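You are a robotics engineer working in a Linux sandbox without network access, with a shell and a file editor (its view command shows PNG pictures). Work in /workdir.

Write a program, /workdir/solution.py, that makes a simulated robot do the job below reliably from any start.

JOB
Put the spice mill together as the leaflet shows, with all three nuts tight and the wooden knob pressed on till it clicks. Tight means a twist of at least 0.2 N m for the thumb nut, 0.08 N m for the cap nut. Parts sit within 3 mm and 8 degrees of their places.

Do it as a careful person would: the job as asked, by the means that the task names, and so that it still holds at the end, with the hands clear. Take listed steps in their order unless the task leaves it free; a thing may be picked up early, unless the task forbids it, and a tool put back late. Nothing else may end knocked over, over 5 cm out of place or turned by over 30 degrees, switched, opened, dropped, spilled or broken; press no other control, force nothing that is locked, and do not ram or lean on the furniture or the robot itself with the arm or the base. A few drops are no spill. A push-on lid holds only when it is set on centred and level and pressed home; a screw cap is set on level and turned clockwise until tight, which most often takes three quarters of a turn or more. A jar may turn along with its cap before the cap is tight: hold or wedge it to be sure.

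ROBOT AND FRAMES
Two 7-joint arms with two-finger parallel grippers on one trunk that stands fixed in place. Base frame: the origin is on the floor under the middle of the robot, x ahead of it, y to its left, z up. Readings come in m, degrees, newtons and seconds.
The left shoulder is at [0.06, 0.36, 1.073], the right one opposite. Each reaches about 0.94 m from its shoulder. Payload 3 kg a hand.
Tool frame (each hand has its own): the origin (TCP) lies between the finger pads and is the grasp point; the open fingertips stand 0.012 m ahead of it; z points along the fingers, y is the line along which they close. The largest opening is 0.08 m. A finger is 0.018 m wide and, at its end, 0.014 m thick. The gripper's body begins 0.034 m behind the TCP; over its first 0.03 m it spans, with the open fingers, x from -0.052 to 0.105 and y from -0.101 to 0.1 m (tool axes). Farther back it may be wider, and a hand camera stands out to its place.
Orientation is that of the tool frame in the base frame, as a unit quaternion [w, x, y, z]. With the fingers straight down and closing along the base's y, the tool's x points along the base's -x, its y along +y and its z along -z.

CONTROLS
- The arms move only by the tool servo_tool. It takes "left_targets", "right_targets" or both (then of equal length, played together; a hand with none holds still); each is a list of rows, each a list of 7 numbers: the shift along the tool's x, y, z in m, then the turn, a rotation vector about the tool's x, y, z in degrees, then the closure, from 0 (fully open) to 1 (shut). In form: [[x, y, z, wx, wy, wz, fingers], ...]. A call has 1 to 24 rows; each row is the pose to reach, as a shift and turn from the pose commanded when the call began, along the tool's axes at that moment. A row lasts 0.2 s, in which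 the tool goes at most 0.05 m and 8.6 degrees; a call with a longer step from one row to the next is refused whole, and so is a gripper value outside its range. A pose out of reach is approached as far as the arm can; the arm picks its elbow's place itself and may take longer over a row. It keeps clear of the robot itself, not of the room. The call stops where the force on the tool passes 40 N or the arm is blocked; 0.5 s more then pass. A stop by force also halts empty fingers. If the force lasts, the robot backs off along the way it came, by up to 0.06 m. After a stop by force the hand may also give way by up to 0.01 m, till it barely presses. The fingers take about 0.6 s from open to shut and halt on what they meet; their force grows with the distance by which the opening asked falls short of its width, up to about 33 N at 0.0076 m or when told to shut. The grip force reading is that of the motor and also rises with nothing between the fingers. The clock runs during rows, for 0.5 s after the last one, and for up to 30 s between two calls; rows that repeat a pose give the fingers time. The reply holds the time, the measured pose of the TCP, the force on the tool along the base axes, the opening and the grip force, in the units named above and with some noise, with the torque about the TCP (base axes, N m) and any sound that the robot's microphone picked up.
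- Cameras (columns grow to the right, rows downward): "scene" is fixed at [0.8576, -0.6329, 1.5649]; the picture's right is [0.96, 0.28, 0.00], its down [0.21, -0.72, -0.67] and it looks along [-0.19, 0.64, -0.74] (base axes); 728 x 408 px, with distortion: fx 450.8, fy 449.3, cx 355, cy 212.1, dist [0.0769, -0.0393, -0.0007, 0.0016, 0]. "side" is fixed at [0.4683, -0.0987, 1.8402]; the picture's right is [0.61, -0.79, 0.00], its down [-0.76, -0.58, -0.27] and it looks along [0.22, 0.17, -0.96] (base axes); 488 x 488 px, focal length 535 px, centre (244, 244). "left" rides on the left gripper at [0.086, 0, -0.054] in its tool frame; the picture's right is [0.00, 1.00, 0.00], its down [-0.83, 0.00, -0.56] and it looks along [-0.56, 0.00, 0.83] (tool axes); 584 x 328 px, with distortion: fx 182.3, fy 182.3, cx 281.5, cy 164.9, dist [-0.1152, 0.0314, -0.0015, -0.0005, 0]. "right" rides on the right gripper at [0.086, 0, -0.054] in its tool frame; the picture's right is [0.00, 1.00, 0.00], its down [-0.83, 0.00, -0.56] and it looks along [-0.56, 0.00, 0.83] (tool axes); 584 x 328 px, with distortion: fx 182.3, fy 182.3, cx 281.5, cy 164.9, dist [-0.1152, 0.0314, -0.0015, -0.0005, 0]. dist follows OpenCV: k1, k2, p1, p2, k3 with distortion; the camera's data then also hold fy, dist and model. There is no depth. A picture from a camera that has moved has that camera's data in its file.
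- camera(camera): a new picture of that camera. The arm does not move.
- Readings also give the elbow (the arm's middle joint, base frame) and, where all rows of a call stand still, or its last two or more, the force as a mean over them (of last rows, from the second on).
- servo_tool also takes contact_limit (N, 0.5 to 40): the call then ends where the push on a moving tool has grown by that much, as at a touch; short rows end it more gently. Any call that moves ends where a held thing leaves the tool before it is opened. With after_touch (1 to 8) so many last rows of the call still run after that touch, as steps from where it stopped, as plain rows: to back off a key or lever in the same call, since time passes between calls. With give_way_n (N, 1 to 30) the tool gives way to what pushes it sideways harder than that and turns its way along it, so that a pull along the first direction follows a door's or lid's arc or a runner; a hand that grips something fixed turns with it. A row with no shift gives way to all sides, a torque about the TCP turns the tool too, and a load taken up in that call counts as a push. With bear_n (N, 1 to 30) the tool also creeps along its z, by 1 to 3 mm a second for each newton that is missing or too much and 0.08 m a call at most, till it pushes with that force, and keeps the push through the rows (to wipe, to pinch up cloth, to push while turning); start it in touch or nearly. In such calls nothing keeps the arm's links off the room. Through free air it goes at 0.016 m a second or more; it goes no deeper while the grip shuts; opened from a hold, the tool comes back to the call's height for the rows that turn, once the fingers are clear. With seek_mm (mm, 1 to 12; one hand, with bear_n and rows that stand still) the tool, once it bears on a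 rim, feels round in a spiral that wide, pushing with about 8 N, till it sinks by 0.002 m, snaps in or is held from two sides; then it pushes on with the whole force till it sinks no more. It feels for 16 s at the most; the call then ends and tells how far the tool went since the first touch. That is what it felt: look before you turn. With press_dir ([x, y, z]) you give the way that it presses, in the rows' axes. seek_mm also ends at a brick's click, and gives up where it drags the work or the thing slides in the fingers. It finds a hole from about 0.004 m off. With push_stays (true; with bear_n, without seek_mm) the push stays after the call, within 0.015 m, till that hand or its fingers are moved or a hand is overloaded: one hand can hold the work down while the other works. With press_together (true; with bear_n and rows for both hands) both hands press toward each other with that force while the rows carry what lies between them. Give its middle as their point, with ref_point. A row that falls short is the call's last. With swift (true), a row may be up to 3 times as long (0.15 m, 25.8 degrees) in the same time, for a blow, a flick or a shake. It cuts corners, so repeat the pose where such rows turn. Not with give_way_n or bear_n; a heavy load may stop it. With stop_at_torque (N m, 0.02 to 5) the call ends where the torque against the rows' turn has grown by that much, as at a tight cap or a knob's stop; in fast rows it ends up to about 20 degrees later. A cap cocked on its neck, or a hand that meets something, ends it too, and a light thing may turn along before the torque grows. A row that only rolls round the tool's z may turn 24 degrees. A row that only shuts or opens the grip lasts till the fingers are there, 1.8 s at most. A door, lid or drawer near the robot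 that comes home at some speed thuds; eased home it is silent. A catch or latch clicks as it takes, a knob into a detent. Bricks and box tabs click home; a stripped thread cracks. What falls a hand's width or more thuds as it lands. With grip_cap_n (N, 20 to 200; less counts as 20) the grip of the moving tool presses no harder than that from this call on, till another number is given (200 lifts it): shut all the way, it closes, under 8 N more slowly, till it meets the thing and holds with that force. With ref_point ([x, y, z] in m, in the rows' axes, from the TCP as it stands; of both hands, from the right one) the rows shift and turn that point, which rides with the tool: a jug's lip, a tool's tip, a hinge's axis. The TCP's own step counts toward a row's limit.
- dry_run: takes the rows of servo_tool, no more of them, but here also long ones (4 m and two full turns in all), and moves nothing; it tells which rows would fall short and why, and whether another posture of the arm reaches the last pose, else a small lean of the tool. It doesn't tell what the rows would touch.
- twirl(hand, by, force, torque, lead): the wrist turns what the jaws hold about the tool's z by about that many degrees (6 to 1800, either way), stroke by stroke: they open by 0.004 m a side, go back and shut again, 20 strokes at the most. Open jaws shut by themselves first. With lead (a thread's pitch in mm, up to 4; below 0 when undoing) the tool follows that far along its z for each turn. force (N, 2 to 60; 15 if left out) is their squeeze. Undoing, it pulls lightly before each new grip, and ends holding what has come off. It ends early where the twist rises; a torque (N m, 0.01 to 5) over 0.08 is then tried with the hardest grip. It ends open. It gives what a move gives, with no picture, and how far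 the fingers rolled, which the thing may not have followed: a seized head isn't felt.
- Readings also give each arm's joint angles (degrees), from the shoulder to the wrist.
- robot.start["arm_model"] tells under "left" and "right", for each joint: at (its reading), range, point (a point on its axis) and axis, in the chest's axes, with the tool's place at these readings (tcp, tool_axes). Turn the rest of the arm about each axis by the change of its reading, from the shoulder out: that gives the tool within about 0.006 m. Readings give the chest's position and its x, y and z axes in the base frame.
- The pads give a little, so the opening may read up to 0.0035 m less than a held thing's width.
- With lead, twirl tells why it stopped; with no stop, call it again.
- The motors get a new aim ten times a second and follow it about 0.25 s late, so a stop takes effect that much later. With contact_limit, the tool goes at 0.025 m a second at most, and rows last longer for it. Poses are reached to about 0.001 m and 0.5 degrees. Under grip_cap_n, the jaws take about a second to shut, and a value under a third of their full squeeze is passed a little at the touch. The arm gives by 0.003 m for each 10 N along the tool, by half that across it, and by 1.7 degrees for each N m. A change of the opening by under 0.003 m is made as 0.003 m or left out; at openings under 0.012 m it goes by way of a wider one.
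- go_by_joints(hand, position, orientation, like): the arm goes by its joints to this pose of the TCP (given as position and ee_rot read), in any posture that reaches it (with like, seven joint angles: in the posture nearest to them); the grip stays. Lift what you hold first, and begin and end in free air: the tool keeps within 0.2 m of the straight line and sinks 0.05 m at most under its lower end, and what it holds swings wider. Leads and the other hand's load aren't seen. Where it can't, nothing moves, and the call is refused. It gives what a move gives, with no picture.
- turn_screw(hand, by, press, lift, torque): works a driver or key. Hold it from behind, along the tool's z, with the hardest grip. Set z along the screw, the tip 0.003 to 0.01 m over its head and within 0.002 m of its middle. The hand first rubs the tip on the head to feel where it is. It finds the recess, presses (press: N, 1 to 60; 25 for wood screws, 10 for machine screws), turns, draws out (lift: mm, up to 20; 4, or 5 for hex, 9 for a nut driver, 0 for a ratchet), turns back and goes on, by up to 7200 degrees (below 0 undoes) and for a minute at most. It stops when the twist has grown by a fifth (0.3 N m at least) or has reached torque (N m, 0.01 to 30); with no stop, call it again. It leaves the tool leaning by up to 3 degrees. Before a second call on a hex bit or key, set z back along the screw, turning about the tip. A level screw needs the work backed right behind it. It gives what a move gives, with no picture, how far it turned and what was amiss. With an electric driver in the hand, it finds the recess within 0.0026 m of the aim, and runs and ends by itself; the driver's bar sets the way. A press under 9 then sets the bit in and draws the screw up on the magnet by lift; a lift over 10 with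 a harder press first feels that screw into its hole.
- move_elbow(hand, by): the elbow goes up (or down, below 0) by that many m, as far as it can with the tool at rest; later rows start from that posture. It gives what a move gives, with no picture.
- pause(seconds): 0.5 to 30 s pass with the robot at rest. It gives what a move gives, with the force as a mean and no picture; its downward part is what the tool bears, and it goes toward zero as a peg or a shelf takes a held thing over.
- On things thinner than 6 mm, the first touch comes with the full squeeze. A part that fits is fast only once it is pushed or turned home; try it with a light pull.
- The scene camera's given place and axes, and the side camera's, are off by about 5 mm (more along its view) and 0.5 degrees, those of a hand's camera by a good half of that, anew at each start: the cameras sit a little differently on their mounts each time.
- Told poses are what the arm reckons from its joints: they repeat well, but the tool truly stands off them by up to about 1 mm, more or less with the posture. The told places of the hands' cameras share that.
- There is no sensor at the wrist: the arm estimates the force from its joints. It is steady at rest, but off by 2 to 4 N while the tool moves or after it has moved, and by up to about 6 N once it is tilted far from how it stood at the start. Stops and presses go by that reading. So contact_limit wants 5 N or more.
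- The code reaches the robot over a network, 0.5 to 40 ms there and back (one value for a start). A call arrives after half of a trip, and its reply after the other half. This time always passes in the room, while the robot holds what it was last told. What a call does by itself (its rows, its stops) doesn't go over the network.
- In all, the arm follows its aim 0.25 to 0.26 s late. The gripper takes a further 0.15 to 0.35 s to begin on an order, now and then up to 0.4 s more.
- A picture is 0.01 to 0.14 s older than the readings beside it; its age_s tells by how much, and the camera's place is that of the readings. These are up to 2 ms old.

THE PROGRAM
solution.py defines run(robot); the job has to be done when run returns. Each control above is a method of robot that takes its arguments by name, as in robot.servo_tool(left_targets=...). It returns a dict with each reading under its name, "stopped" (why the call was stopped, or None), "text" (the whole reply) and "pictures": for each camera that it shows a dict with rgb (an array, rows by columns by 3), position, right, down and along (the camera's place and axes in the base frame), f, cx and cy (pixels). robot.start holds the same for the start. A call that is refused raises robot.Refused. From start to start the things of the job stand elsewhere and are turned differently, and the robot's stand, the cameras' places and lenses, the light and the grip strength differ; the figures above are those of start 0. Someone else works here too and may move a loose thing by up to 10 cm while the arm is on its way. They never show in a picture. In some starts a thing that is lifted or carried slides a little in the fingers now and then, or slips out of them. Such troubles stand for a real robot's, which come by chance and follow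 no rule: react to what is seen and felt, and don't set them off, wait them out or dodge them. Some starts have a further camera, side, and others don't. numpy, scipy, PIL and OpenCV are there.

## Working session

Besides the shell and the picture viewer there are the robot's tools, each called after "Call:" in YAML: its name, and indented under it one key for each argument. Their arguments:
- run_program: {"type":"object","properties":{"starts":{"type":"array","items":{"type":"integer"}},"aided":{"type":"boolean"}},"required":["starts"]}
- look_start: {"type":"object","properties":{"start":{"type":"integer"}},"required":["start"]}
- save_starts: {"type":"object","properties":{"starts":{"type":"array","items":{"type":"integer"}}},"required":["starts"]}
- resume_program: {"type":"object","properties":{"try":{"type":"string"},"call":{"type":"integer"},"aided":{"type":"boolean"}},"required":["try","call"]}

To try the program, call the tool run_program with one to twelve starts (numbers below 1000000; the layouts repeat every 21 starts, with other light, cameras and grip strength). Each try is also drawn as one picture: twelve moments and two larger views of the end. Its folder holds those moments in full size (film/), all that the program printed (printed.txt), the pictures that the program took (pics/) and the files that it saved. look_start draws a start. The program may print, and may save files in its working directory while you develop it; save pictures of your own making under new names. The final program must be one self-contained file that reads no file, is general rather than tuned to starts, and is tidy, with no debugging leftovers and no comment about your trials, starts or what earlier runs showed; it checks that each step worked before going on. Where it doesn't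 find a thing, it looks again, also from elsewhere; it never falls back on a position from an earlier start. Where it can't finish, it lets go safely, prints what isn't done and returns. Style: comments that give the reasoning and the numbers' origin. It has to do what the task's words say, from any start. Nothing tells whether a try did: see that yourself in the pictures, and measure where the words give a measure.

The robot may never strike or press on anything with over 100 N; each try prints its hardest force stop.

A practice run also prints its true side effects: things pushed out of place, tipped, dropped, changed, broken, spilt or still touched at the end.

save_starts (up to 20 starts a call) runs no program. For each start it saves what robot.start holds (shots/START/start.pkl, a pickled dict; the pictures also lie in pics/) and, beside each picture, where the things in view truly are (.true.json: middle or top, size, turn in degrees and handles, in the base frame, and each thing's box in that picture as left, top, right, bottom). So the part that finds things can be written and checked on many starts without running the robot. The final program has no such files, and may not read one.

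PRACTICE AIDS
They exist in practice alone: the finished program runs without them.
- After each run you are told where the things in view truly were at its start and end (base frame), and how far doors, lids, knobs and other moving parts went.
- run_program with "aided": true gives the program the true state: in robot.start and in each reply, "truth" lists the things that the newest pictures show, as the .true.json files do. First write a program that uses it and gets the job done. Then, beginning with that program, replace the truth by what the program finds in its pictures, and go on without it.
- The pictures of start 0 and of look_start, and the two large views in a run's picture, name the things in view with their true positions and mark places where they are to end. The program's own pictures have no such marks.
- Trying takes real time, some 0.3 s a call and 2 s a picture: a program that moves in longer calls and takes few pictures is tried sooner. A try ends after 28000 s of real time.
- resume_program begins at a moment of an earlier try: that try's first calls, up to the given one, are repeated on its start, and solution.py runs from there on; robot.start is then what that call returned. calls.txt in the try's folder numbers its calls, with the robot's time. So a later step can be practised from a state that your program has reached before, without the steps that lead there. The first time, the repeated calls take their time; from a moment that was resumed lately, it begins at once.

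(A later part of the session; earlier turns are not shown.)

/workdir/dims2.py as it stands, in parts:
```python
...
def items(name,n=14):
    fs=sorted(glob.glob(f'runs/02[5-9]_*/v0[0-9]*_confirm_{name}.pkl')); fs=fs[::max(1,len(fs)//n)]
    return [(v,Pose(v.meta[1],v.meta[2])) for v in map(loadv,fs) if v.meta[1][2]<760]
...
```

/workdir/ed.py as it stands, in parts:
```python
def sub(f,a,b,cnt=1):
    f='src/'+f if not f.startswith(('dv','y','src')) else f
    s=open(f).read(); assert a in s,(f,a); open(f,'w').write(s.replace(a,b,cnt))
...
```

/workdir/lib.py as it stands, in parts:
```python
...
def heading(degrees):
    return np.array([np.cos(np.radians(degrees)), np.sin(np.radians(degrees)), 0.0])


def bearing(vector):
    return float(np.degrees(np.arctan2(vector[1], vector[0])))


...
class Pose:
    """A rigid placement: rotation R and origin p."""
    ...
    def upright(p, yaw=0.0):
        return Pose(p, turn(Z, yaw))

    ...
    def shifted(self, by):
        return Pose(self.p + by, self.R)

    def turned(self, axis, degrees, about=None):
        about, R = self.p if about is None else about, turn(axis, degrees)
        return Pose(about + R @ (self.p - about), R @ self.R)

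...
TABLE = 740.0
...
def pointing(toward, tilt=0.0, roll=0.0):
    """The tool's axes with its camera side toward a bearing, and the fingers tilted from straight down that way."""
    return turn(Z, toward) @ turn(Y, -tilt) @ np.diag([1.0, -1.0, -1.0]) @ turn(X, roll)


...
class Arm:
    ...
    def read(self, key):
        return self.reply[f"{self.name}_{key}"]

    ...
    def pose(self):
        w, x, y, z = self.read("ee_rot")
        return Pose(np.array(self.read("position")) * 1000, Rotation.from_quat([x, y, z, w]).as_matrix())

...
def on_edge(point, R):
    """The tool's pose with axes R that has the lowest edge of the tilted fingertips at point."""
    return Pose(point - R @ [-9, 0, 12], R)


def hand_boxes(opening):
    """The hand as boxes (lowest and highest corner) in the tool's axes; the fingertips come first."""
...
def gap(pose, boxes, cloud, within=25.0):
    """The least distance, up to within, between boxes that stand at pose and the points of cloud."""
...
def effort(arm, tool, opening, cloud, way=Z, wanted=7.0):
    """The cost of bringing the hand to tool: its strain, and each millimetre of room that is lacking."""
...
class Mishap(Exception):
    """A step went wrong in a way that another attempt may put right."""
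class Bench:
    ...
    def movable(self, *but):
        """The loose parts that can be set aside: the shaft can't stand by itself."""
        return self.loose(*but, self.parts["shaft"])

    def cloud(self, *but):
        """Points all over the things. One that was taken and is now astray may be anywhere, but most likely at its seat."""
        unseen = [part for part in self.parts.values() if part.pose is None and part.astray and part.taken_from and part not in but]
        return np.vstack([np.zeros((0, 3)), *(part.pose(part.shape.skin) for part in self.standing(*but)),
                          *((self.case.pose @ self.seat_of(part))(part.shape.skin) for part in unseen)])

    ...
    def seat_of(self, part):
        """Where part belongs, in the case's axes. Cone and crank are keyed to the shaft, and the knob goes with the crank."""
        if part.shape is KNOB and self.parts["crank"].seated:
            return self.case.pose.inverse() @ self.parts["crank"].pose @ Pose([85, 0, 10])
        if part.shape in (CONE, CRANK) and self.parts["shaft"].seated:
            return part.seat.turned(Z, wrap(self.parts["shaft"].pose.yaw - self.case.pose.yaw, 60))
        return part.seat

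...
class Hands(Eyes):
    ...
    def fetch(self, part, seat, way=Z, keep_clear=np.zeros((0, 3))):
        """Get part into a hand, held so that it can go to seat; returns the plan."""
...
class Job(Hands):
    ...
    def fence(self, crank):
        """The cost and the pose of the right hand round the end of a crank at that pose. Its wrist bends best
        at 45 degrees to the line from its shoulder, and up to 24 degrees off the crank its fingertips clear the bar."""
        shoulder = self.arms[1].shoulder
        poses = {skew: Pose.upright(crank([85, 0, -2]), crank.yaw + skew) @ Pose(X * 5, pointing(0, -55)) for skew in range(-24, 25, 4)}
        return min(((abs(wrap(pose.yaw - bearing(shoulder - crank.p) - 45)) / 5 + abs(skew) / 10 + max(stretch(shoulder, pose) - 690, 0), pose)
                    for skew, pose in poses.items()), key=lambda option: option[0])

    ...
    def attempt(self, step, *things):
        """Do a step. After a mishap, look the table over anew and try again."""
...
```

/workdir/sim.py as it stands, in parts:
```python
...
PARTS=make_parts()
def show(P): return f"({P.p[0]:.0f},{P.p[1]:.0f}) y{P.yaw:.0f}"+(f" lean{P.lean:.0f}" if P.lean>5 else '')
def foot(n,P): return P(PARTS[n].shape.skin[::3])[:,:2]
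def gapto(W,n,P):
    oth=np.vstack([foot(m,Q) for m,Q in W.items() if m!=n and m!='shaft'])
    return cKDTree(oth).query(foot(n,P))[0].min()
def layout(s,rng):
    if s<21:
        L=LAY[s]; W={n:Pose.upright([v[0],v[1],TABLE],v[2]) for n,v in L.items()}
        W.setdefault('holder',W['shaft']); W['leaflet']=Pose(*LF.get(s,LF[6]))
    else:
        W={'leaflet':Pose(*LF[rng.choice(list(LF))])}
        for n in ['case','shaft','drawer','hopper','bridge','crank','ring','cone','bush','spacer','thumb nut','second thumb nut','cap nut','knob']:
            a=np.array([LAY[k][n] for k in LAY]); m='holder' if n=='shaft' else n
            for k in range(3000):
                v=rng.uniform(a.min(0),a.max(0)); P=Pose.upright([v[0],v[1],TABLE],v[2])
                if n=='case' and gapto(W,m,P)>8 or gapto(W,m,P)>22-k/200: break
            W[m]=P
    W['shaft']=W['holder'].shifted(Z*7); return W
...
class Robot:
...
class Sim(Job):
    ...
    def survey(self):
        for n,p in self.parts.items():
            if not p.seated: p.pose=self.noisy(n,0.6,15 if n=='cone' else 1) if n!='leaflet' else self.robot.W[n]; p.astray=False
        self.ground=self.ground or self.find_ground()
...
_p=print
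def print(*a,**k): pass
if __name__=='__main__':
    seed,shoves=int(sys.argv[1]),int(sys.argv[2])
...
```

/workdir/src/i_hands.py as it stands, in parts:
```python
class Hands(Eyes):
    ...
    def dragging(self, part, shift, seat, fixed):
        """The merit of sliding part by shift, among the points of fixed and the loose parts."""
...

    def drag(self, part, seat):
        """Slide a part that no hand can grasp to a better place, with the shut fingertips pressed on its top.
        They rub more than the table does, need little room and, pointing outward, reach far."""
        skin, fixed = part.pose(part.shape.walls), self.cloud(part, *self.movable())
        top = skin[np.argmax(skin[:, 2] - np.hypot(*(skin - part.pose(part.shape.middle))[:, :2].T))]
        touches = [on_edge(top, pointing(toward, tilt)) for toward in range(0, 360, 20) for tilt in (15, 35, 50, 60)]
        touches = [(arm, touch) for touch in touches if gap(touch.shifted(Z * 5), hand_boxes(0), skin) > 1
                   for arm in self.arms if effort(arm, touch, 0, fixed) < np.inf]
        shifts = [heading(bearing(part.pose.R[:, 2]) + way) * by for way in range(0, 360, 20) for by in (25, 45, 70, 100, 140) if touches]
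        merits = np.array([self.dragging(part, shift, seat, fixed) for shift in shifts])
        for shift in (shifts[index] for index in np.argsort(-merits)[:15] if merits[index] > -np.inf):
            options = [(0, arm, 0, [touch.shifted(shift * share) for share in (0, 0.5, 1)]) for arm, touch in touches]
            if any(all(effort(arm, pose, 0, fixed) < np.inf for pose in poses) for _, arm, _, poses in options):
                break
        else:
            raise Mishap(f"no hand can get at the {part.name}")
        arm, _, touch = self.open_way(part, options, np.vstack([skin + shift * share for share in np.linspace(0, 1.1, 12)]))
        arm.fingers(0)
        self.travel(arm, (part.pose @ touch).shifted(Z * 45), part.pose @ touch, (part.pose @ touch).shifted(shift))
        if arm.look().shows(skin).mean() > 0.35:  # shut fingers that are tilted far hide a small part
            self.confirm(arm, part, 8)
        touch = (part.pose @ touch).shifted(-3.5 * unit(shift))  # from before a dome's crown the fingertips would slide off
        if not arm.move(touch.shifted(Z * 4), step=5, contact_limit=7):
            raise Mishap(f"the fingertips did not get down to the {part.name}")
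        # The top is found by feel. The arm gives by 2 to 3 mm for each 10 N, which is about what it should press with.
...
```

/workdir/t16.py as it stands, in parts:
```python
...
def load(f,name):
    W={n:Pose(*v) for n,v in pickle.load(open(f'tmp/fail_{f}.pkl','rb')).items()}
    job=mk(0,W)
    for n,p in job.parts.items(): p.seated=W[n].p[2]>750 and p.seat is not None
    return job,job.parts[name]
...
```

```bash
cd /workdir && nproc && free -g | head -2 && sed -n 1,200p src/b_models.py | grep -n "BRIDGE\|CRANK" && cat src/h_eyes.py && time python3 sim.py 1 3 13
```

```text
2
               total        used        free      shared  buff/cache   available
Mem:               3           0           2           0           0           3
27:BRIDGE = Shape(box(-62.8, 62.8, -13, 13, 0, 10), bore(17, 0, 10), *(bore(7.2, 0, 10, at=(x, 0)) for x in STUDS))
31:CRANK = Shape(Round(24.3, 0, 10), box(0, 85, -6.2, 6.2, 0, 8.3), Round(19.5, 0, 10, at=(85, 0)),


def eye_pose(target, distance, toward, tilt):
    """The tool's pose that puts target in the middle of the hand camera's picture."""
    R = pointing(toward, tilt)
    return Pose(target - R @ (CAMERA.p + CAMERA.R[:, 2] * distance), R)


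class Eyes(Bench):
    """Finding things with the hands' cameras."""

    # A thing that is there has a merit of 0.6 to 0.9, a chance likeness or a shadow one of 0.5 at most.
    FOUND = 0.52

    def __init__(self, robot):
        super().__init__(robot)
        self.calibrated, self.ground = False, None  # ground: where things have stood, so that there is table for sure
        self.setbacks = 0  # the failed attempts at the step in hand
        self.glimpses = []  # where something had a missing part's colour but not its outline: merit, part and pose

    def view_from(self, arm, pose):
        """A picture from pose, or from as near it as reach and room allow."""
        cloud = self.cloud(arm.load)
        while stretch(arm.shoulder, pose) > 700 or self.clearance(arm, pose, cloud) < 15:
            pose = pose.shifted(-5 * heading(bearing(pose.p - arm.shoulder)) if stretch(arm.shoulder, pose) > 700 else Z * 5)
        self.travel(arm, pose)
        return arm.look()

    def sweep(self, arm):
        """Six views of the arm's half of the table from 300 mm over it. Each setback shifts them, to see round what hid a thing."""
        aside = (0, 45, -45)[self.setbacks % 3]
        ys = [55 + arm.side * out + aside for out in (350, 205, 60)]
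        arm.fingers(80)
        return [self.view_from(arm, Pose([x, y, 975], pointing(0, tilt))) for x, tilt, row in ((676, 20, ys), (780, 35, ys[::-1])) for y in row]

    def calibrate(self, arm, sweep):
        """Find how the arm's camera truly sits on its mount. Four views of the case with the wrist turned
        differently tell its shift; those of the sweep, which have the case off to one side, tell its roll."""
        case, out = self.case.pose, bearing(self.case.pose.p - arm.shoulder)
        views = [self.view_from(arm, eye_pose(case([0, 0, 100]), distance, out + twist * arm.side, tilt))
                 for twist, tilt, distance in ((0, 45, 200), (0, 20, 220), (90, 0, 210), (180, 0, 210))]
        for view in views:
            view.camera = view.told
        # Each view alone finds the case off by the camera's shift, turned as the camera was.
        seen = [fit([view], CASE, case, [*on_top(10), ("slide", Z, 10)])[0].p for view in views]
        solution = np.linalg.lstsq(np.vstack([np.c_[np.eye(3, 2), -view.told.R] for view in views]), np.concatenate(seen - Z * TABLE), rcond=None)[0]
        mount, case, _ = fit_mount(views, Pose(solution[2:]), CASE, Pose([*solution[:2], TABLE], case.R), (2.5, 1.5, 1.0))
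        arm.mount, case, quality = fit_mount(views + sweep, mount, CASE, case, (4, 2.5, 1.5, 1.0, 0.8))
        self.note("mount", arm, case, quality)
        if quality < 0.6:
            raise Mishap("the case was not seen well")
        self.move_case(case)
        return views

    def find_case(self, views):
        search = Search(views, self.case, [(part.shape, part.pose) for part in self.standing() if part.shape is LEAFLET or part.seated])
        merit, pose = search.judge(self.case.pose) if self.calibrated else (0, None)
        if merit < self.FOUND:
            merit, pose = search.best(self.case.rests[:1])
        self.note("found", self.case, merit, pose)
        if merit < 0.3:
            raise Mishap("the case was not found")
        # From above it looks the same both ways round; the drawer's slot is on the side that can be worked from.
        self.move_case(pose.turned(Z, 180 * (pose.R[0, 1] < 0)))

    def examine(self, part, near):
        """Find out how part lies, from three close views of the place near."""
        arm = min(self.arms, key=lambda arm: flat(near - arm.shoulder) + 60 * (arm not in self.working))
        out, spot = bearing(near - arm.shoulder), np.array([*near[:2], TABLE])
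        arm.fingers(80)
        # A long part needs more distance. Each setback turns the three stations round, and the hand's shadow with them.
        distance = 215 if part.long else 160 + 15 * (self.setbacks % 3)
        views = [self.view_from(arm, eye_pose(spot + heading(out + way + 35 * max(self.setbacks - 1, 0)) * distance / 3, distance, out, 38))
                 for way in (180, 75, -75)]
        merit, pose = Search(views, part, self.hiding(part)).best(part.rests + part.props, spot)
        self.note("examined", part, merit, pose, views)
        # In the hand's shadow steel, above all the shaft, is nearly as grey as the table. The longer it is missed, the less is asked.
        least = self.FOUND - {"rod": 0.14, "steel": 0.04 * np.clip(self.setbacks - 1, 1, 3)}.get(part.material, 0)
        part.pose, part.astray = (pose, False) if merit > least else (None, True)
        if least >= merit > 0.35:
            self.glimpses.append((merit, part, pose))

    def find(self, views, part):
        """Look for part all over the table. What may have fallen over, or is in doubt, gets a closer look."""
        search, examined = Search(views, part, self.hiding(part)), []
        merit, pose = (0, None) if part.astray or part.shape is SHAFT else search.best(part.rests[:1])
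        if merit > self.FOUND + 0.04:
            part.pose = pose
        else:
            # What is lost most likely lies between where it was taken and the mill.
            near = self.case.pose.p if part.taken_from is None else (self.case.pose.p + part.taken_from.p) / 2
            for merit, pose in sorted(search.ranked(part.rests + part.props[-1:] * part.long), key=lambda found: flat(found[1].p - near) / 2000 - found[0]):
                spot = pose(part.shape.middle)
                if part.pose is None and merit > 0.2 and len(examined) < 3 and all(flat(spot - other) > 40 for other in examined):
                    examined.append(spot)
                    self.examine(part, spot)
        self.note("found", part, merit, part.pose)

    def survey(self):
        """Look over the whole table, and take the place of everything that isn't mounted anew."""
        sweeps = {arm: self.sweep(arm) for arm in self.arms[::-1]}
        views = [view for sweep in sweeps.values() for view in sweep]
        self.note("survey", views)
        self.find_case(views)
        if not self.calibrated:
            ahead = [self.calibrate(arm, sweeps[arm])[0] for arm in self.arms]
            self.parts["leaflet"].pose = find_leaflet(ahead + [view for sweep in sweeps.values() for view in sweep[3:]], [(CASE, self.case.pose)])
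            self.calibrated = True
        for part in self.loose():
            if self.over_seat(part):
                self.inspect(self.working[0], part)
        wanted = [part for part in self.parts.values() if part.material and part is not self.case and not part.seated]
        for part in wanted:
            if part.pose is not None and not self.over_seat(part):
                part.astray |= part.tipped
                merit, pose = Search(views, part, self.hiding(part)).judge(part.pose)
                self.note("found", part, merit, pose)
                part.pose = pose if merit > self.FOUND + 0.04 and not part.astray else None
        # What is astray comes last, when all else is accounted for.
        for part in sorted(wanted, key=lambda part: part.astray):
            if part.pose is None and part.shape is SHAFT and self.parts["holder"].pose is not None:
                standing = self.parts["holder"].pose.shifted(Z * 7)
                merit, pose = Search(views, part, self.hiding(part)).judge(standing)
                self.note("found", part, merit, pose)
                part.pose, part.astray = (standing, False) if merit > 0.3 else (None, True)
            if part.pose is None:
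                self.find(views, part)
            if part.pose is None and part.entry and part.taken_from:
                self.inspect(self.working[0], part)
        missing = [part.name for part in wanted if part.pose is None]
        if missing and self.setbacks < 3:
            raise Mishap(f"not found: {', '.join(missing)}")
        self.ground = self.ground or Delaunay(self.cloud(self.parts["leaflet"])[::20, :2])

    def confirm(self, arm, part, reach):
        """Look at part from where the hand is, and take its place from that picture."""
        holder = self.parts["holder"]
        if part.shape is SHAFT and not part.tipped and holder.pose is not None and flat(part.pose.p - holder.pose.p) < 10:
            # Seen from its end, the bright shaft has many edges that are alike; its holder shows better where it stands.
            self.confirm(arm, holder, reach)
            part.pose = Pose(holder.pose([0, 0, 7]), part.pose.R)
            return
        view, middle, guesses, freedoms = arm.look(), part.pose(part.shape.middle), [part.pose], on_top(reach)
        if part.period >= 90 or 12 < part.pose.lean < 168 or part.period == 60 and reach > 3:
            freedoms.append(("spin", Z, reach, middle))
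        if reach > 3 and not part.tipped and part.shape is CONE:
            guesses = [part.pose.turned(Z, spin) for spin in (0, -15, 15, 30)]
        if reach > 3 and not part.tipped and part.shape is CRANK:  # from afar its two ends look alike
            guesses.append(part.pose.turned(Z, 180, part.pose([41.5, 0, 0])))
        hiding = self.hiding(part, 130)
        pose, quality = fit_best(view, part.shape, guesses, freedoms, hiding)
        if reach > 3 and part.tipped:  # steps of like length also match when shifted by one
            pose, quality = max((pose, quality), fit([view], part.shape, part.pose, [*on_top(1.5), ("spin", Z, 4, middle)], hiding), key=lambda found: found[1])
        self.note("confirm", view, part, pose, quality)
        # Bright steel shows its edges poorly. A poor view is believed sooner where the part has just been seen or found anew.
        if quality < max(0.5 - 0.08 * (part.material in ("steel", "rod")) - 0.1 * (reach < 2) - 0.06 * self.setbacks, 0.3):
            part.astray = not part.seated and part.taken_from is not None
            raise Mishap(f"the {part.name} is not where it was")
        part.pose = pose

    def see_case(self, view, reach=3, hiding=()):
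        """Take the case's place anew, as this view has it. Past a held part or from the side as few as half of its edges
        show, and a wide search may settle on parallel ones; so a narrow one is made too."""
        hiding = [*hiding, *self.hiding(self.case, 100)]
        case, quality = max((fit([view], CASE, self.case.pose, on_top(by, by / 2), hiding) for by in (reach, 1)), key=lambda found: found[1])
        self.note("case", case.p - self.case.pose.p, case.yaw - self.case.pose.yaw, quality)
        if quality < 0.42:
            raise Mishap("the case is not where it was")
        self.move_case(case)
        return view

    def sight(self, arm):
        """Measure the held part and the case in one picture, so that the camera's own errors cancel."""
        part, view, tool = arm.load, arm.look(), arm.pose
        pads, guess = unit(tool.R[:, 1] * [1, 1, 0]), tool @ arm.held
        along = 1 if part.shape is SHAFT and part.taken_from.lean < 12 else 3  # its holder has told where it is
        freedoms = [("slide", np.cross(pads, Z), along), ("slide", pads, 1)] + [("spin", Z, 2)] * (part.shape in (CRANK, BRIDGE, DRAWER))
        if part.shape is CONE:
            # It tapers by 1 in 3, so the jaws' width tells how far it has slid down in them.
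            guess = guess.shifted(Z * 3 * min(arm.width - arm.girth + 0.3, 0))
            pose, quality = fit_best(view, CONE, [guess.turned(Z, spin) for spin in (0, -15, 15, 30)], [*freedoms, ("spin", Z, 8)])
            self.note("sight", view, arm, pose, quality, pose, quality)
        else:
            pose, quality = fit([view], part.shape, guess, freedoms)
            # Its height shows only in its size, so a slide in the fingers is believed only where it fits clearly better.
            # The bridge may then also hang askew, and would jam on the studs.
            others = [("spin", pads, 8, tool.p)] if part.shape is BRIDGE else freedoms[1:]
            slid, slid_quality = fit([view], part.shape, guess.shifted(-Z * 3), [freedoms[0], *others, ("slide", Z, 6)])
            self.note("sight", view, arm, pose, quality, slid, slid_quality)
            if (slid.p[2] < pose.p[2] - 3 or slid.lean > 2) and slid_quality > quality + 0.12:
                pose, quality = slid, slid_quality
        if part.shape is SHAFT:  # only from so near does the small hexagon show how it is turned
            top, _ = fit_best(view, SHAFT_TOP, [pose.turned(Z, spin) for spin in range(-30, 30, 10)],
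                              [("slide", np.cross(pads, Z), 1.5), ("slide", pads, 1), ("spin", Z, 5), ("slide", Z, 1.5)])
            self.note("shaft yaw", wrap(top.yaw - pose.yaw), _)
            pose = pose.turned(Z, top.yaw - pose.yaw)
        arm.held = tool.inverse() @ pose
        if quality < 0.3:
            raise Mishap(f"the {part.name} sits askew in the fingers")
        self.see_case(view, 4, [(part.shape, pose)])

    def overlook(self, arm, height):
        """A view of the mill at that height, from 30 degrees off the vertical and clear of the fingers."""
        out = bearing(self.case.pose.p - arm.shoulder) + (25 + 15 * (self.setbacks % 2)) * arm.side
        return self.view_from(arm, eye_pose(self.case.pose([0, 0, max(height, 110)]) - heading(out) * 70, 170, out, 45))

    def fit_crank(self, view, pose, reach, freedom, hiding):
        """Fit the crank on the shaft, turned by up to reach from pose. Its far end droops by 1.5 degrees under the
        tight cap nut, and by up to 13 before. After a setback it may have been swung anywhere."""
        loose = self.parts["cap nut"].turned < 2000
        spins = range(0, 360, 10) if self.setbacks and reach > 10 else range(-(reach // 10) * 10, reach + 1, 10)
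        guesses = [pose.turned(pose.R[:, 1], 6.5 if loose else 1.5).turned(Z, spin) for spin in spins]
        return max((fit([view], CRANK, guess, [("spin", Z, 5), *[("spin", guess.R[:, 1], 7.5)] * loose, freedom(guess)], hiding)
                    for guess in guesses), key=lambda found: found[1])

    def inspect(self, arm, part, expected=False):
        """See how high part has come to rest over its seat; it counts as seated, as caught higher up, or as astray.
        A part that is there shows two thirds or more of its edges. What lies round an empty seat shows up to 0.58
        of them, and the ring's hexagonal seat 0.78; that matters little if the part has just been put there."""
        view = self.see_case(self.overlook(arm, part.seat.p[2]))
        if part.shape is KNOB and self.parts["crank"].seated:
            self.see_crank(view, 20, [(KNOB, self.case.pose @ self.seat_of(part))])
        # A nut stays on the start of its thread until it is turned, and the knob on its catch until it is pressed.
        seat = self.case.pose @ self.seat_of(part)
        rest = Pose.upright(seat.p + Z * {NUT: 6, CAP: 6, KNOB: 3}.get(part.shape, 0), (seat if part.pose is None else part.pose).yaw)
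        hiding = [(other.shape, other.pose) for other in self.standing(part) if other.seated or other is self.case]
        if part.shape is CRANK:
            pose, quality = self.fit_crank(view, rest.shifted(Z * 6), 20, lambda _: ("slide", Z, 8), hiding)
        else:
            # It has some play to the side. Along the line of sight, that can't be told from height.
            freedoms = on_top(1.5) if part.shape is KNOB else [("slide", unit(np.cross(Z, rest.p - view.camera.p)), 1.5)]
            freedoms += [("spin", Z, 30)] * (part.shape is RING)
            pose, quality = fit([view], part.shape, rest, [("slide", Z, 3), *freedoms], hiding)
            raised, raised_quality = fit([view], part.shape, rest.shifted(Z * 6), [("slide", Z, 14), *freedoms], hiding)
            if raised_quality > quality + 0.08:
                pose, quality = raised, raised_quality
        high = pose.p[2] - rest.p[2]
        self.note("inspect", view, part, pose, high, quality)
        part.astray = quality < (0.52 if expected else 0.8 if part.shape is RING else 0.62) or high < -7
        part.seated = not part.astray and high < {CRANK: 7, SHAFT: 2}.get(part.shape, 4.5)
        part.pose = None if part.astray else Pose.upright(rest.p + Z * high * (not part.seated), pose.yaw)

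    def turn_crank(self, pose):
        """Take a new pose of the mounted crank; the knob goes along."""
        self.parts["crank"].pose, knob = pose, self.parts["knob"]
        if knob.seated:
            knob.pose = self.case.pose @ self.seat_of(knob)

    def see_crank(self, view, reach, hiding=()):
        """Take the mounted crank's turn anew, and its slack on the shaft."""
        crank = self.parts["crank"]
        hiding = [*hiding, *((part.shape, part.pose) for part in self.standing(crank) if part.seated and part.pose.p[2] > crank.pose.p[2] + 5)]
        centred = Pose(self.case.pose(crank.seat.p), crank.pose.R)
        pose, quality = self.fit_crank(view, centred, reach, lambda guess: ("slide", heading(guess.yaw), 1), hiding)
        self.note("confirm", view, crank, pose, quality)
        if quality < 0.5:
            raise Mishap("the crank is not where it was")
        self.turn_crank(Pose.upright(pose.p, pose.yaw))

    def find_crank(self, arm):
        """Look from the side how the mounted crank is turned."""
        self.see_crank(self.see_case(self.overlook(arm, self.parts["crank"].seat.p[2])), 20)
13/1 ok 90s (way case right 56 c2/1) (draw 6) (cone>None) (hopper>(675,265) y-88) (bridge>None) (way bridge right 0 c3/3) (spacer>(705,-155) y-93) (drag bridge right [-50. -87.]) <bridge (805,-206) y-75 shoved (844,-119) y-71> !bridge moved (bridge>None) (way bridge right 0 c2/2) (drag bridge right [-54. -45.]) <thumb nut (762,-226) y-96 shoved (725,-283) y-94> !thumb nut moved <knob (675,-230) y-111 shoved (698,-178) y-109> !knob moved
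real	1m31.142s
user	1m14.708s
sys	0m0.203s
```

```bash
cd /workdir && cat > q2.py <<'E'
# targeted offline test: one part shoved, everything before it mounted; only that part's step is run
import sys
args=sys.argv[1:]
exec(open('sim.py').read().split("if __name__")[0])
ORDER=['drawer','shaft','cone','ring','hopper','bridge','bush','thumb nut','second thumb nut','spacer','crank','cap nut','knob']
def fresh(W,rng):
    log=[]; rb=Robot(W,log); job=Sim(rb); rb.job=job; job.rng=rng; job.verbose=0; job.tag='q'; job.shove=[]; job.survey(); return job,log
BASE={}
if os.path.exists('tmp/base.pkl'): BASE=pickle.load(open('tmp/base.pkl','rb'))
def base(s):
    if s not in BASE:
        rng=np.random.default_rng(s); W=layout(s,rng); job,log=fresh(W,rng); job.attempt(job.draw_case)
        BASE[s]={n:(P.p,P.R) for n,P in W.items()}
    return {n:Pose(*v) for n,v in BASE[s].items()}
def case(s,name,seed,at=None):
    rng=np.random.default_rng([s,seed,ORDER.index(name)]); W=base(s); done=ORDER[:ORDER.index(name)]
    n='holder' if name=='shaft' else name
    for m in done: W[m]=W['case']@PARTS[m].seat
    for _ in range(400):
        P=at or W[n].shifted(heading(rng.uniform(0,360))*rng.uniform(40,100)).turned(Z,rng.normal(0,3)); f=foot(n,P)
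        if at or gapto(W,n,P)>8 and f[:,0].min()>556 and -410<f[:,1].min() and f[:,1].max()<540: break
    W[n]=P
    if n=='holder': W['shaft']=P.shifted(Z*7)
    job,log=fresh(W,rng)
    for m in done: job.parts[m].seated=True; job.parts[m].pose=W[m]
    t=time.time(); part=job.parts[name]
    try:
        if name=='drawer': ok=job.attempt(job.slide_in,part)
        else:
            def step():
                goal=job.case.pose@job.seat_of(part)
                if name=='crank': goal=min((goal.turned(Z,sp) for sp in (0,-60,60)),key=lambda g:job.fence(g)[0])
                job.fetch(part,goal.shifted(Z*part.short))
            ok=job.attempt(step)
    except KeyboardInterrupt: ok=False
    return f"{s}:{name}:{seed} {'ok' if ok else 'FAIL'} {time.time()-t:.0f}s {show(P)} case{show(W['case'])} "+' '.join(log)
if args and args[0]=='base':
    for s in range(21): base(s)
    pickle.dump(BASE,open('tmp/base.pkl','wb'))
elif args and args[0]=='one':
    for a in args[1:]:
        s,n,seed=a.split(':'); _p(case(int(s),n.replace('_',' '),int(seed)),flush=True)
elif args:
    for seed in map(int,args):
        for s in range(21):
            for name in ORDER: _p(case(s,name,seed),flush=True)
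E
time python3 q2.py base && (timeout 560 python3 q2.py 1 3 5 > tmp/q2_a.txt 2>&1 & timeout 560 python3 q2.py 2 4 6 > tmp/q2_b.txt 2>&1 & sleep 420; cat tmp/q2_a.txt tmp/q2_b.txt | wc -l; grep -h FAIL tmp/q2_a.txt tmp/q2_b.txt | cut -c1-260)
```

```text
253
2:cap nut:1 FAIL 0s (989,-258) y-97 case(784,86) y-116 (cap nut>None) !no hand can get at the cap nut (cap nut>None) !no hand can get at the cap nut (cap nut>None) !no hand can get at the cap nut
3:bridge:1 FAIL 1s (874,-56) y-89 case(743,70) y-105 (bridge>None) !no hand can get at the bridge (bridge>None) !no hand can get at the bridge (bridge>None) !no hand can get at the bridge
1:hopper:2 FAIL 1s (1005,390) y-106 case(764,73) y-93 (hopper>None) !no hand can get at the hopper (hopper>None) !no hand can get at the hopper (hopper>None) !no hand can get at the hopper
real	0m16.971s
user	0m13.993s
sys	0m0.238s
```

```bash
cd /workdir && cat > e_.py <<'E'
from ed import *
sub('i_hands.py','''    def drag(self, part, seat):
        """Slide a part that no hand can grasp to a better place, with the shut fingertips pressed on its top.
        They rub more than the table does, need little room and, pointing outward, reach far."""
        skin, fixed = part.pose(part.shape.walls), self.cloud(part, *self.movable())
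        top = skin[np.argmax(skin[:, 2] - np.hypot(*(skin - part.pose(part.shape.middle))[:, :2].T))]
        touches = [on_edge(top, pointing(toward, tilt)) for toward in range(0, 360, 20) for tilt in (15, 35, 50, 60)]
        touches = [(arm, touch) for touch in touches if gap(touch.shifted(Z * 5), hand_boxes(0), skin) > 1
                   for arm in self.arms if effort(arm, touch, 0, fixed) < np.inf]
        shifts = [heading(bearing(part.pose.R[:, 2]) + way) * by for way in range(0, 360, 20) for by in (25, 45, 70, 100, 140) if touches]
        merits = np.array([self.dragging(part, shift, seat, fixed) for shift in shifts])
        for shift in (shifts[index] for index in np.argsort(-merits)[:15] if merits[index] > -np.inf):
            options = [(0, arm, 0, [touch.shifted(shift * share) for share in (0, 0.5, 1)]) for arm, touch in touches]
            if any(all(effort(arm, pose, 0, fixed) < np.inf for pose in poses) for _, arm, _, poses in options):
                break
        else:
            raise Mishap(f"no hand can get at the {part.name}")
        arm, _, touch''','''    def tow(self, part, seat):
        """The shift by which part is best dragged, and the options for the hand. Where that has no room over the middle
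        of a long part, it goes near an end, and pulls within 45 degrees of the part's length so that the rest trails."""
        skin, fixed = part.pose(part.shape.walls), self.cloud(part, *self.movable())
        for out in (0, 30, -30, 55, -55) if part.long else (0,):
            end = part.pose.R @ part.lengthwise * out
            top = skin[np.argmax(skin[:, 2] - np.hypot(*(skin - part.pose(part.shape.middle) - end)[:, :2].T))]
            touches = [on_edge(top, pointing(toward, tilt)) for toward in range(0, 360, 20) for tilt in (15, 35, 50, 60)]
            touches = [(arm, touch) for touch in touches if gap(touch.shifted(Z * 5), hand_boxes(0), skin) > 1
                       for arm in self.arms if effort(arm, touch, 0, fixed) < np.inf]
            ways = [heading(bearing(part.pose.R[:, 2]) + way) for way in range(0, 360, 20) if touches]
            shifts = [way * by for way in ways if way @ end >= 0.7 * abs(out) for by in (25, 45, 70, 100, 140)]
            merits = np.array([self.dragging(part, shift, seat, fixed) for shift in shifts])
            for shift in (shifts[index] for index in np.argsort(-merits)[:15] if merits[index] > -np.inf):
                options = [(0, arm, 0, [touch.shifted(shift * share) for share in (0, 0.5, 1)]) for arm, touch in touches]
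                if any(all(effort(arm, pose, 0, fixed) < np.inf for pose in poses) for _, arm, _, poses in options):
                    return shift, options
        raise Mishap(f"no hand can get at the {part.name}")

    def drag(self, part, seat):
        """Slide a part that no hand can grasp to a better place, with the shut fingertips pressed on its top.
        They rub more than the table does, need little room and, pointing outward, reach far."""
        skin, (shift, options) = part.pose(part.shape.walls), self.tow(part, seat)
        arm, _, touch''')
E
python3 e_.py && ./mk.sh && cat > q3.py <<'E'
import sys
sys.argv=sys.argv[:1]
exec(open('q2.py').read())
_p(case(13,'bridge',1,Pose.upright([871,-62,TABLE],-73)))
_p(case(3,'bridge',1))
E
python3 q3.py; cat tmp/q2_a.txt tmp/q2_b.txt | wc -l; grep -h FAIL tmp/q2_a.txt tmp/q2_b.txt | cut -c1-200
```

```text
13:bridge:1 ok 25s (871,-62) y-73 case(779,65) y-117 (bridge>None) (way bridge right 0 c2/2) (drag bridge right [-17. -98.]) (bridge>None) (way bridge right 0 c0/0) (spacer>(660,-140) y-93) (drag bridge right [-54. -45.])
3:bridge:1 ok 9s (874,-56) y-89 case(743,70) y-105 (bridge>None) (way bridge right 0 c1/1) (bush>(720,-50) y-43) (drag bridge right [-50. -87.])
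278
2:cap nut:1 FAIL 0s (989,-258) y-97 case(784,86) y-116 (cap nut>None) !no hand can get at the cap nut (cap nut>None) !no hand can get at the cap nut (cap nut>None) !no hand can get at the cap nut
3:bridge:1 FAIL 1s (874,-56) y-89 case(743,70) y-105 (bridge>None) !no hand can get at the bridge (bridge>None) !no hand can get at the bridge (bridge>None) !no hand can get at the bridge
1:hopper:2 FAIL 1s (1005,390) y-106 case(764,73) y-93 (hopper>None) !no hand can get at the hopper (hopper>None) !no hand can get at the hopper (hopper>None) !no hand can get at the hopper
```

```bash
cd /workdir && grep -l "fell short" runs/*/printed.txt | tail -12; cat pl.py; cat dv.py | head -120
```

```text
runs/046_start1003/printed.txt
runs/052_start1024/printed.txt
runs/052_start1027/printed.txt
runs/052_start1031/printed.txt
runs/056_start1045/printed.txt
runs/056_start1048/printed.txt
runs/056_start1052/printed.txt
import sys,glob,json,re,numpy as np
d=sys.argv[1]; a,b=int(sys.argv[2]),int(sys.argv[3])
for f in sorted(glob.glob(f'runs/{d}/pics/*.json'),key=lambda f:int(re.search(r'/(\d+)_',f.split('pics')[1])[1])):
    n=int(re.search(r'/(\d+)_',f.split('pics')[1])[1])
    if a<=n<=b:
        j=json.load(open(f)); print(f.split('/')[-1][:-5],(np.array(j['position'])*1000).round().astype(int).tolist(),np.round(j['along'],1).tolist(),end=' | ')

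# ---------- dev harness ----------
import json, pickle, time, traceback
NAMES={'mill case':('case',(0,0,0)),'spice drawer':('drawer',(0,-28,0)),'mill shaft':('shaft',(0,0,0)),'cone burr':('cone',(0,0,0)),'ring burr':('ring',(0,0,0)),
 'brass hopper':('hopper',(0,0,0)),'iron bridge':('bridge',(0,0,0)),'bronze bush':('bush',(0,0,0)),'spacer ring':('spacer',(0,0,0)),'crank arm':('crank',(-42,0,0)),
 'thumb nut':('thumb nut',(0,0,0)),'cap nut':('cap nut',(0,0,0)),'wooden knob':('knob',(0,0,0)),'shaft holder':('holder',(0,0,0)),'mill leaflet':('leaflet',(0,0,0))}
ORDER=['drawer','shaft','cone','ring','hopper','bridge','bush','thumb nut','second thumb nut','spacer','crank','cap nut','knob']
def truth(*rs):
    T={}; seen=set()
    for r in rs:
      for t in r.get('truth') or []:
        k=(t['name'],tuple(t['centre']))
        if t['name'] in NAMES and k not in seen:
            seen.add(k); n,off=NAMES[t['name']]
            P=Pose.upright([t['centre'][0]*1000,t['centre'][1]*1000,t['foot_top_z'][0]*1000],t['yaw'])@Pose(off); P.tilt=t['tilt']; P.top=t['foot_top_z'][1]*1000; P.raw=t
            T['second '+n if n in T and n=='thumb nut' else n]=P
    return T
def show(P): return f"{P.p.round(1)} yaw {P.yaw:.1f} lean {P.lean:.1f}"
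def keep(v,name):
    pickle.dump({k:(dict(p=x.p,R=x.R) if isinstance(x,Pose) else x) for k,x in v.__dict__.items() if k not in('smooth','cache','tones')}|{'rgb':v.rgb.astype(np.uint8)},open(name+'.pkl','wb'))
def loadv(name):
    d=pickle.load(open(name if name.endswith('.pkl') else name+'.pkl','rb')); v=View.__new__(View)
    for k,x in d.items(): setattr(v,k,Pose(x['p'],x['R']) if isinstance(x,dict) else x)
    v.rgb=v.rgb.astype(np.float32); v.smooth=cv2.GaussianBlur(v.rgb,(0,0),0.6); return v
def overlay(v,items,name,s=3):
    im=cv2.resize(v.rgb.astype(np.uint8),None,fx=s,fy=s,interpolation=cv2.INTER_CUBIC)
    for sh,pose in items:
        t=Trace(v,sh,pose,3,[i for i in items if i[0] is not sh])
        if len(t.points)==0: continue
        f,w=t.peaks(1.0)
        for (a,b),k in zip((t.pixels+0.5)*s-0.5,w*(abs(f)<1)): cv2.circle(im,(int(round(a)),int(round(b))),1,(0,255,0) if k>0.2 else (255,0,255),-1)
    cv2.imwrite(name+'.png',im[...,::-1])
Arm.squeeze=property(lambda a:a.read("grasp_force")); Arm.force=property(lambda a:np.array(a.reply.get(f"{a.name}_mean force",a.read("wrist_force"))))
def state(a):
    r=a.reply; stop=(r['stopped'] or '').split(':',1)[-1][:50]
    extra={k:v for k,v in r.items() if not k.startswith(('left_','right_','chest','stop')) and k not in('t','text','pictures','truth','arm_model') and 'allow a turn' not in k}
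    return f"t={r['t']:.0f} p={a.pose.p.round(1)} F={a.force.round(1)} Mz={a.read('moment')[2]:.2f} w={a.width:.1f} g={a.squeeze} {stop} {extra or ''}"
COUNT=[0]; TRUE={}
def err(job,p,pose):
    G=min((TRUE[k] for k in TRUE if k.endswith(p.name.replace('second ',''))),key=lambda G:flat(G.p-pose.p),default=None)
    return '' if G is None else f"[err {flat(G.p-pose.p):.1f} {wrap(pose.yaw-G.yaw,p.period) if p.period>10 else 0:.0f}d tilt {G.tilt}]"
def err2(p,pose):
    c=pose((p.shape.low+p.shape.high)/2); G=min((TRUE[k] for k in TRUE if k.endswith(p.name.replace('second ',''))),key=lambda G:flat(G.p-c),default=None)
    return '' if G is None else f"[err {(c-np.array(G.raw['centre'])*1000).round(1)} tilt {G.tilt}]"
def note(self,what,*x):
    COUNT[0]+=1; n=COUNT[0]
    if what=='plan':
        p,q=x; print(f"plan {p.name} at {show(p.pose)}:",q and f"{q.arm.name} cost {q.cost:.1f} tilt {180-(p.pose@q.grip).lean:.0f}->{180-(q.goal@q.grip).lean:.0f} wind {q.arm.winding(p.pose@q.grip):.0f}->{q.arm.winding(q.goal@q.grip):.0f} goal {show(q.goal)} t={max(a.reply['t'] for a in self.arms):.0f}")
    elif what=='confirm':
        v,p,pose,q=x; print(f"  #{n} confirm {p.name} moved {(pose.p-p.pose.p)[:2].round(1)} {wrap(pose.yaw-p.pose.yaw):.1f} lean {pose.lean:.0f} q {q:.2f}"); v.meta=(p.name,pose.p,pose.R,p.pose.p,p.pose.R); keep(v,f"v{n:03d}_confirm_{p.name}")
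    elif what=='sight':
        v,a,pose,q,slid,sq=x; p0=a.pose@a.held; print(f"  #{n} sight {a.load.name} moved {(pose.p-p0.p).round(1)} {wrap(pose.yaw-p0.yaw):.1f} q {q:.2f} | slid {(slid.p-p0.p).round(1)} q {sq:.2f} w={a.width:.1f}")
        v.meta=(a.load.name,p0.p,p0.R,self.case.pose.p,self.case.pose.R); keep(v,f"v{n:03d}_sight_{a.load.name}")
    elif what=='mount':
        a,case,q=x; print('mount',a.name,a.mount.p.round(2),Rotation.from_matrix(a.mount.R).as_rotvec(degrees=True).round(2),show(case),round(q,2))
    elif what=='survey':
        for i,v in enumerate(x[0]): keep(v,f"v{n:03d}_sv{i}")
        TRUE.clear(); TRUE.update(alltruth(self.robot,'left','scene','side')); print(f"#{n} survey t={max(a.reply['t'] for a in self.arms):.0f} cpu={time.process_time():.0f}",{k:(*P.p.round().astype(int).tolist(),P.tilt) for k,P in TRUE.items() if P.tilt>5 and k!='leaflet'})
        pickle.dump({k:(P.p,P.R,P.raw) for k,P in TRUE.items()},open(f"v{n:03d}_truth.pkl",'wb'))
    elif what=='found':
        p,m,pose=x; print(f"  found {p.name} {m:.2f}",pose and show(pose)+err(self,p,pose))
    elif what=='examined':
        p,m,pose,V=x; TRUE.update(alltruth(self.robot,self.working[0].name)); print(f"  #{n} examined {p.name} {m:.2f}",pose and show(pose)+err2(p,pose))
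        for i,v in enumerate(V): v.meta=(p.name,*((pose.p,pose.R) if pose else ())); keep(v,f"v{n:03d}_ex{i}")
    elif what=='inspect':
        v,p,pose,high,q=x; print(f"  #{n} inspect {p.name} high {high:.1f} lean {pose.lean:.0f} q {q:.2f}"); v.meta=(p.name,pose.p,pose.R); keep(v,f"v{n:03d}_inspect_{p.name}")
    elif what=='mishap':
        print('MISHAP',repr(x[0]),[state(a) for a in self.working]); 
        if not isinstance(x[0],(Mishap,self.robot.Refused)): print(traceback.format_exc())
        for a in self.working:
            keep(a.look(),f"v{n:03d}_mishap_{a.name}")
            if a.load: tell(self,a.load.name,cams=(a.name,'scene','side'))
    elif what=='done':
        print('DONE',x[0][0],f"t={max(a.reply['t'] for a in self.arms):.0f}")
        if AIDED[0]: tell(self,x[0][2].name if len(x[0])>2 else 'case',*(('shaft','cone') if 'crank' in x[0][0] and 'turn' in x[0][0] else ()),cams=('scene',))
        if AIDED[0] and (self.parts['thumb nut'].turned or 'tighten' in x[0][0]):
            T=alltruth(self.robot,'scene'); Y_=lambda a,b: round(wrap(T[a].yaw-T[b].yaw)) if a in T and b in T else None
            print('    REL',x[0][0],'| nuts',sorted((round(T[k].p[1]),Y_(k,'case')) for k in T if 'thumb' in k and 'case' in T),'| cap-shaft',Y_('cap nut','shaft'),'crank-shaft',Y_('crank','shaft'))
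        hook(self,x[0])
    else:
        print(' ',what,*[state(i) if isinstance(i,Arm) else i.name if isinstance(i,Part) else show(i) if isinstance(i,Pose) else np.round(i,2) if isinstance(i,(float,np.ndarray)) else i for i in x])
Bench.note=note; AIDED=[False]
def hook(job,step): pass
def alltruth(robot,*cams):
    rs=[]
    for c in cams or ('scene','side'):
        try: rs.append(robot.camera(camera=c))
        except robot.Refused: pass
    return truth(*rs)
def tell(job,*names,cams=()):
    T=alltruth(job.robot,*cams)
    for n in names:
        for m in T:
            if m.endswith(n.replace('second ','')):
                P=T[m]; C=T.get('case',job.case.pose); print('    truth',m,P.p.round(1),'tilt',P.tilt,'| in case',(C.inverse()@P).p.round(1),round(wrap(P.yaw-C.yaw)))
    return T

_servo=Arm.servo
def servo(self,rows,**o):
    ok=_servo(self,rows,**o); r=self.reply
    if self.short or 'passed' in str(r['stopped']) or 'blocked' in str(r['stopped']) or 'thud' in str(r.get('heard')):
        print('  !!',self.name,'<'.join(f.name for f in traceback.extract_stack()[-7:-1][::-1]),state(self),self.read('joint angles'))
    return ok
Arm.servo=servo
import builtins
LOG=[]
def print(*a,**k):
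    if not LOG: LOG.append(open('log.txt','w'))
    builtins.print(*a,file=LOG[0],flush=True)

_unwind=Arm.unwind
def unwind(self,goal):
    real=self.robot
    class Spy:
        Refused=real.Refused
        def go_by_joints(s,**k):
            try: return real.go_by_joints(**k)
            except real.Refused as e: print('  REFUSED',str(e)[:300]); raise
    self.robot=Spy()
    try: return _unwind(self,goal)
```

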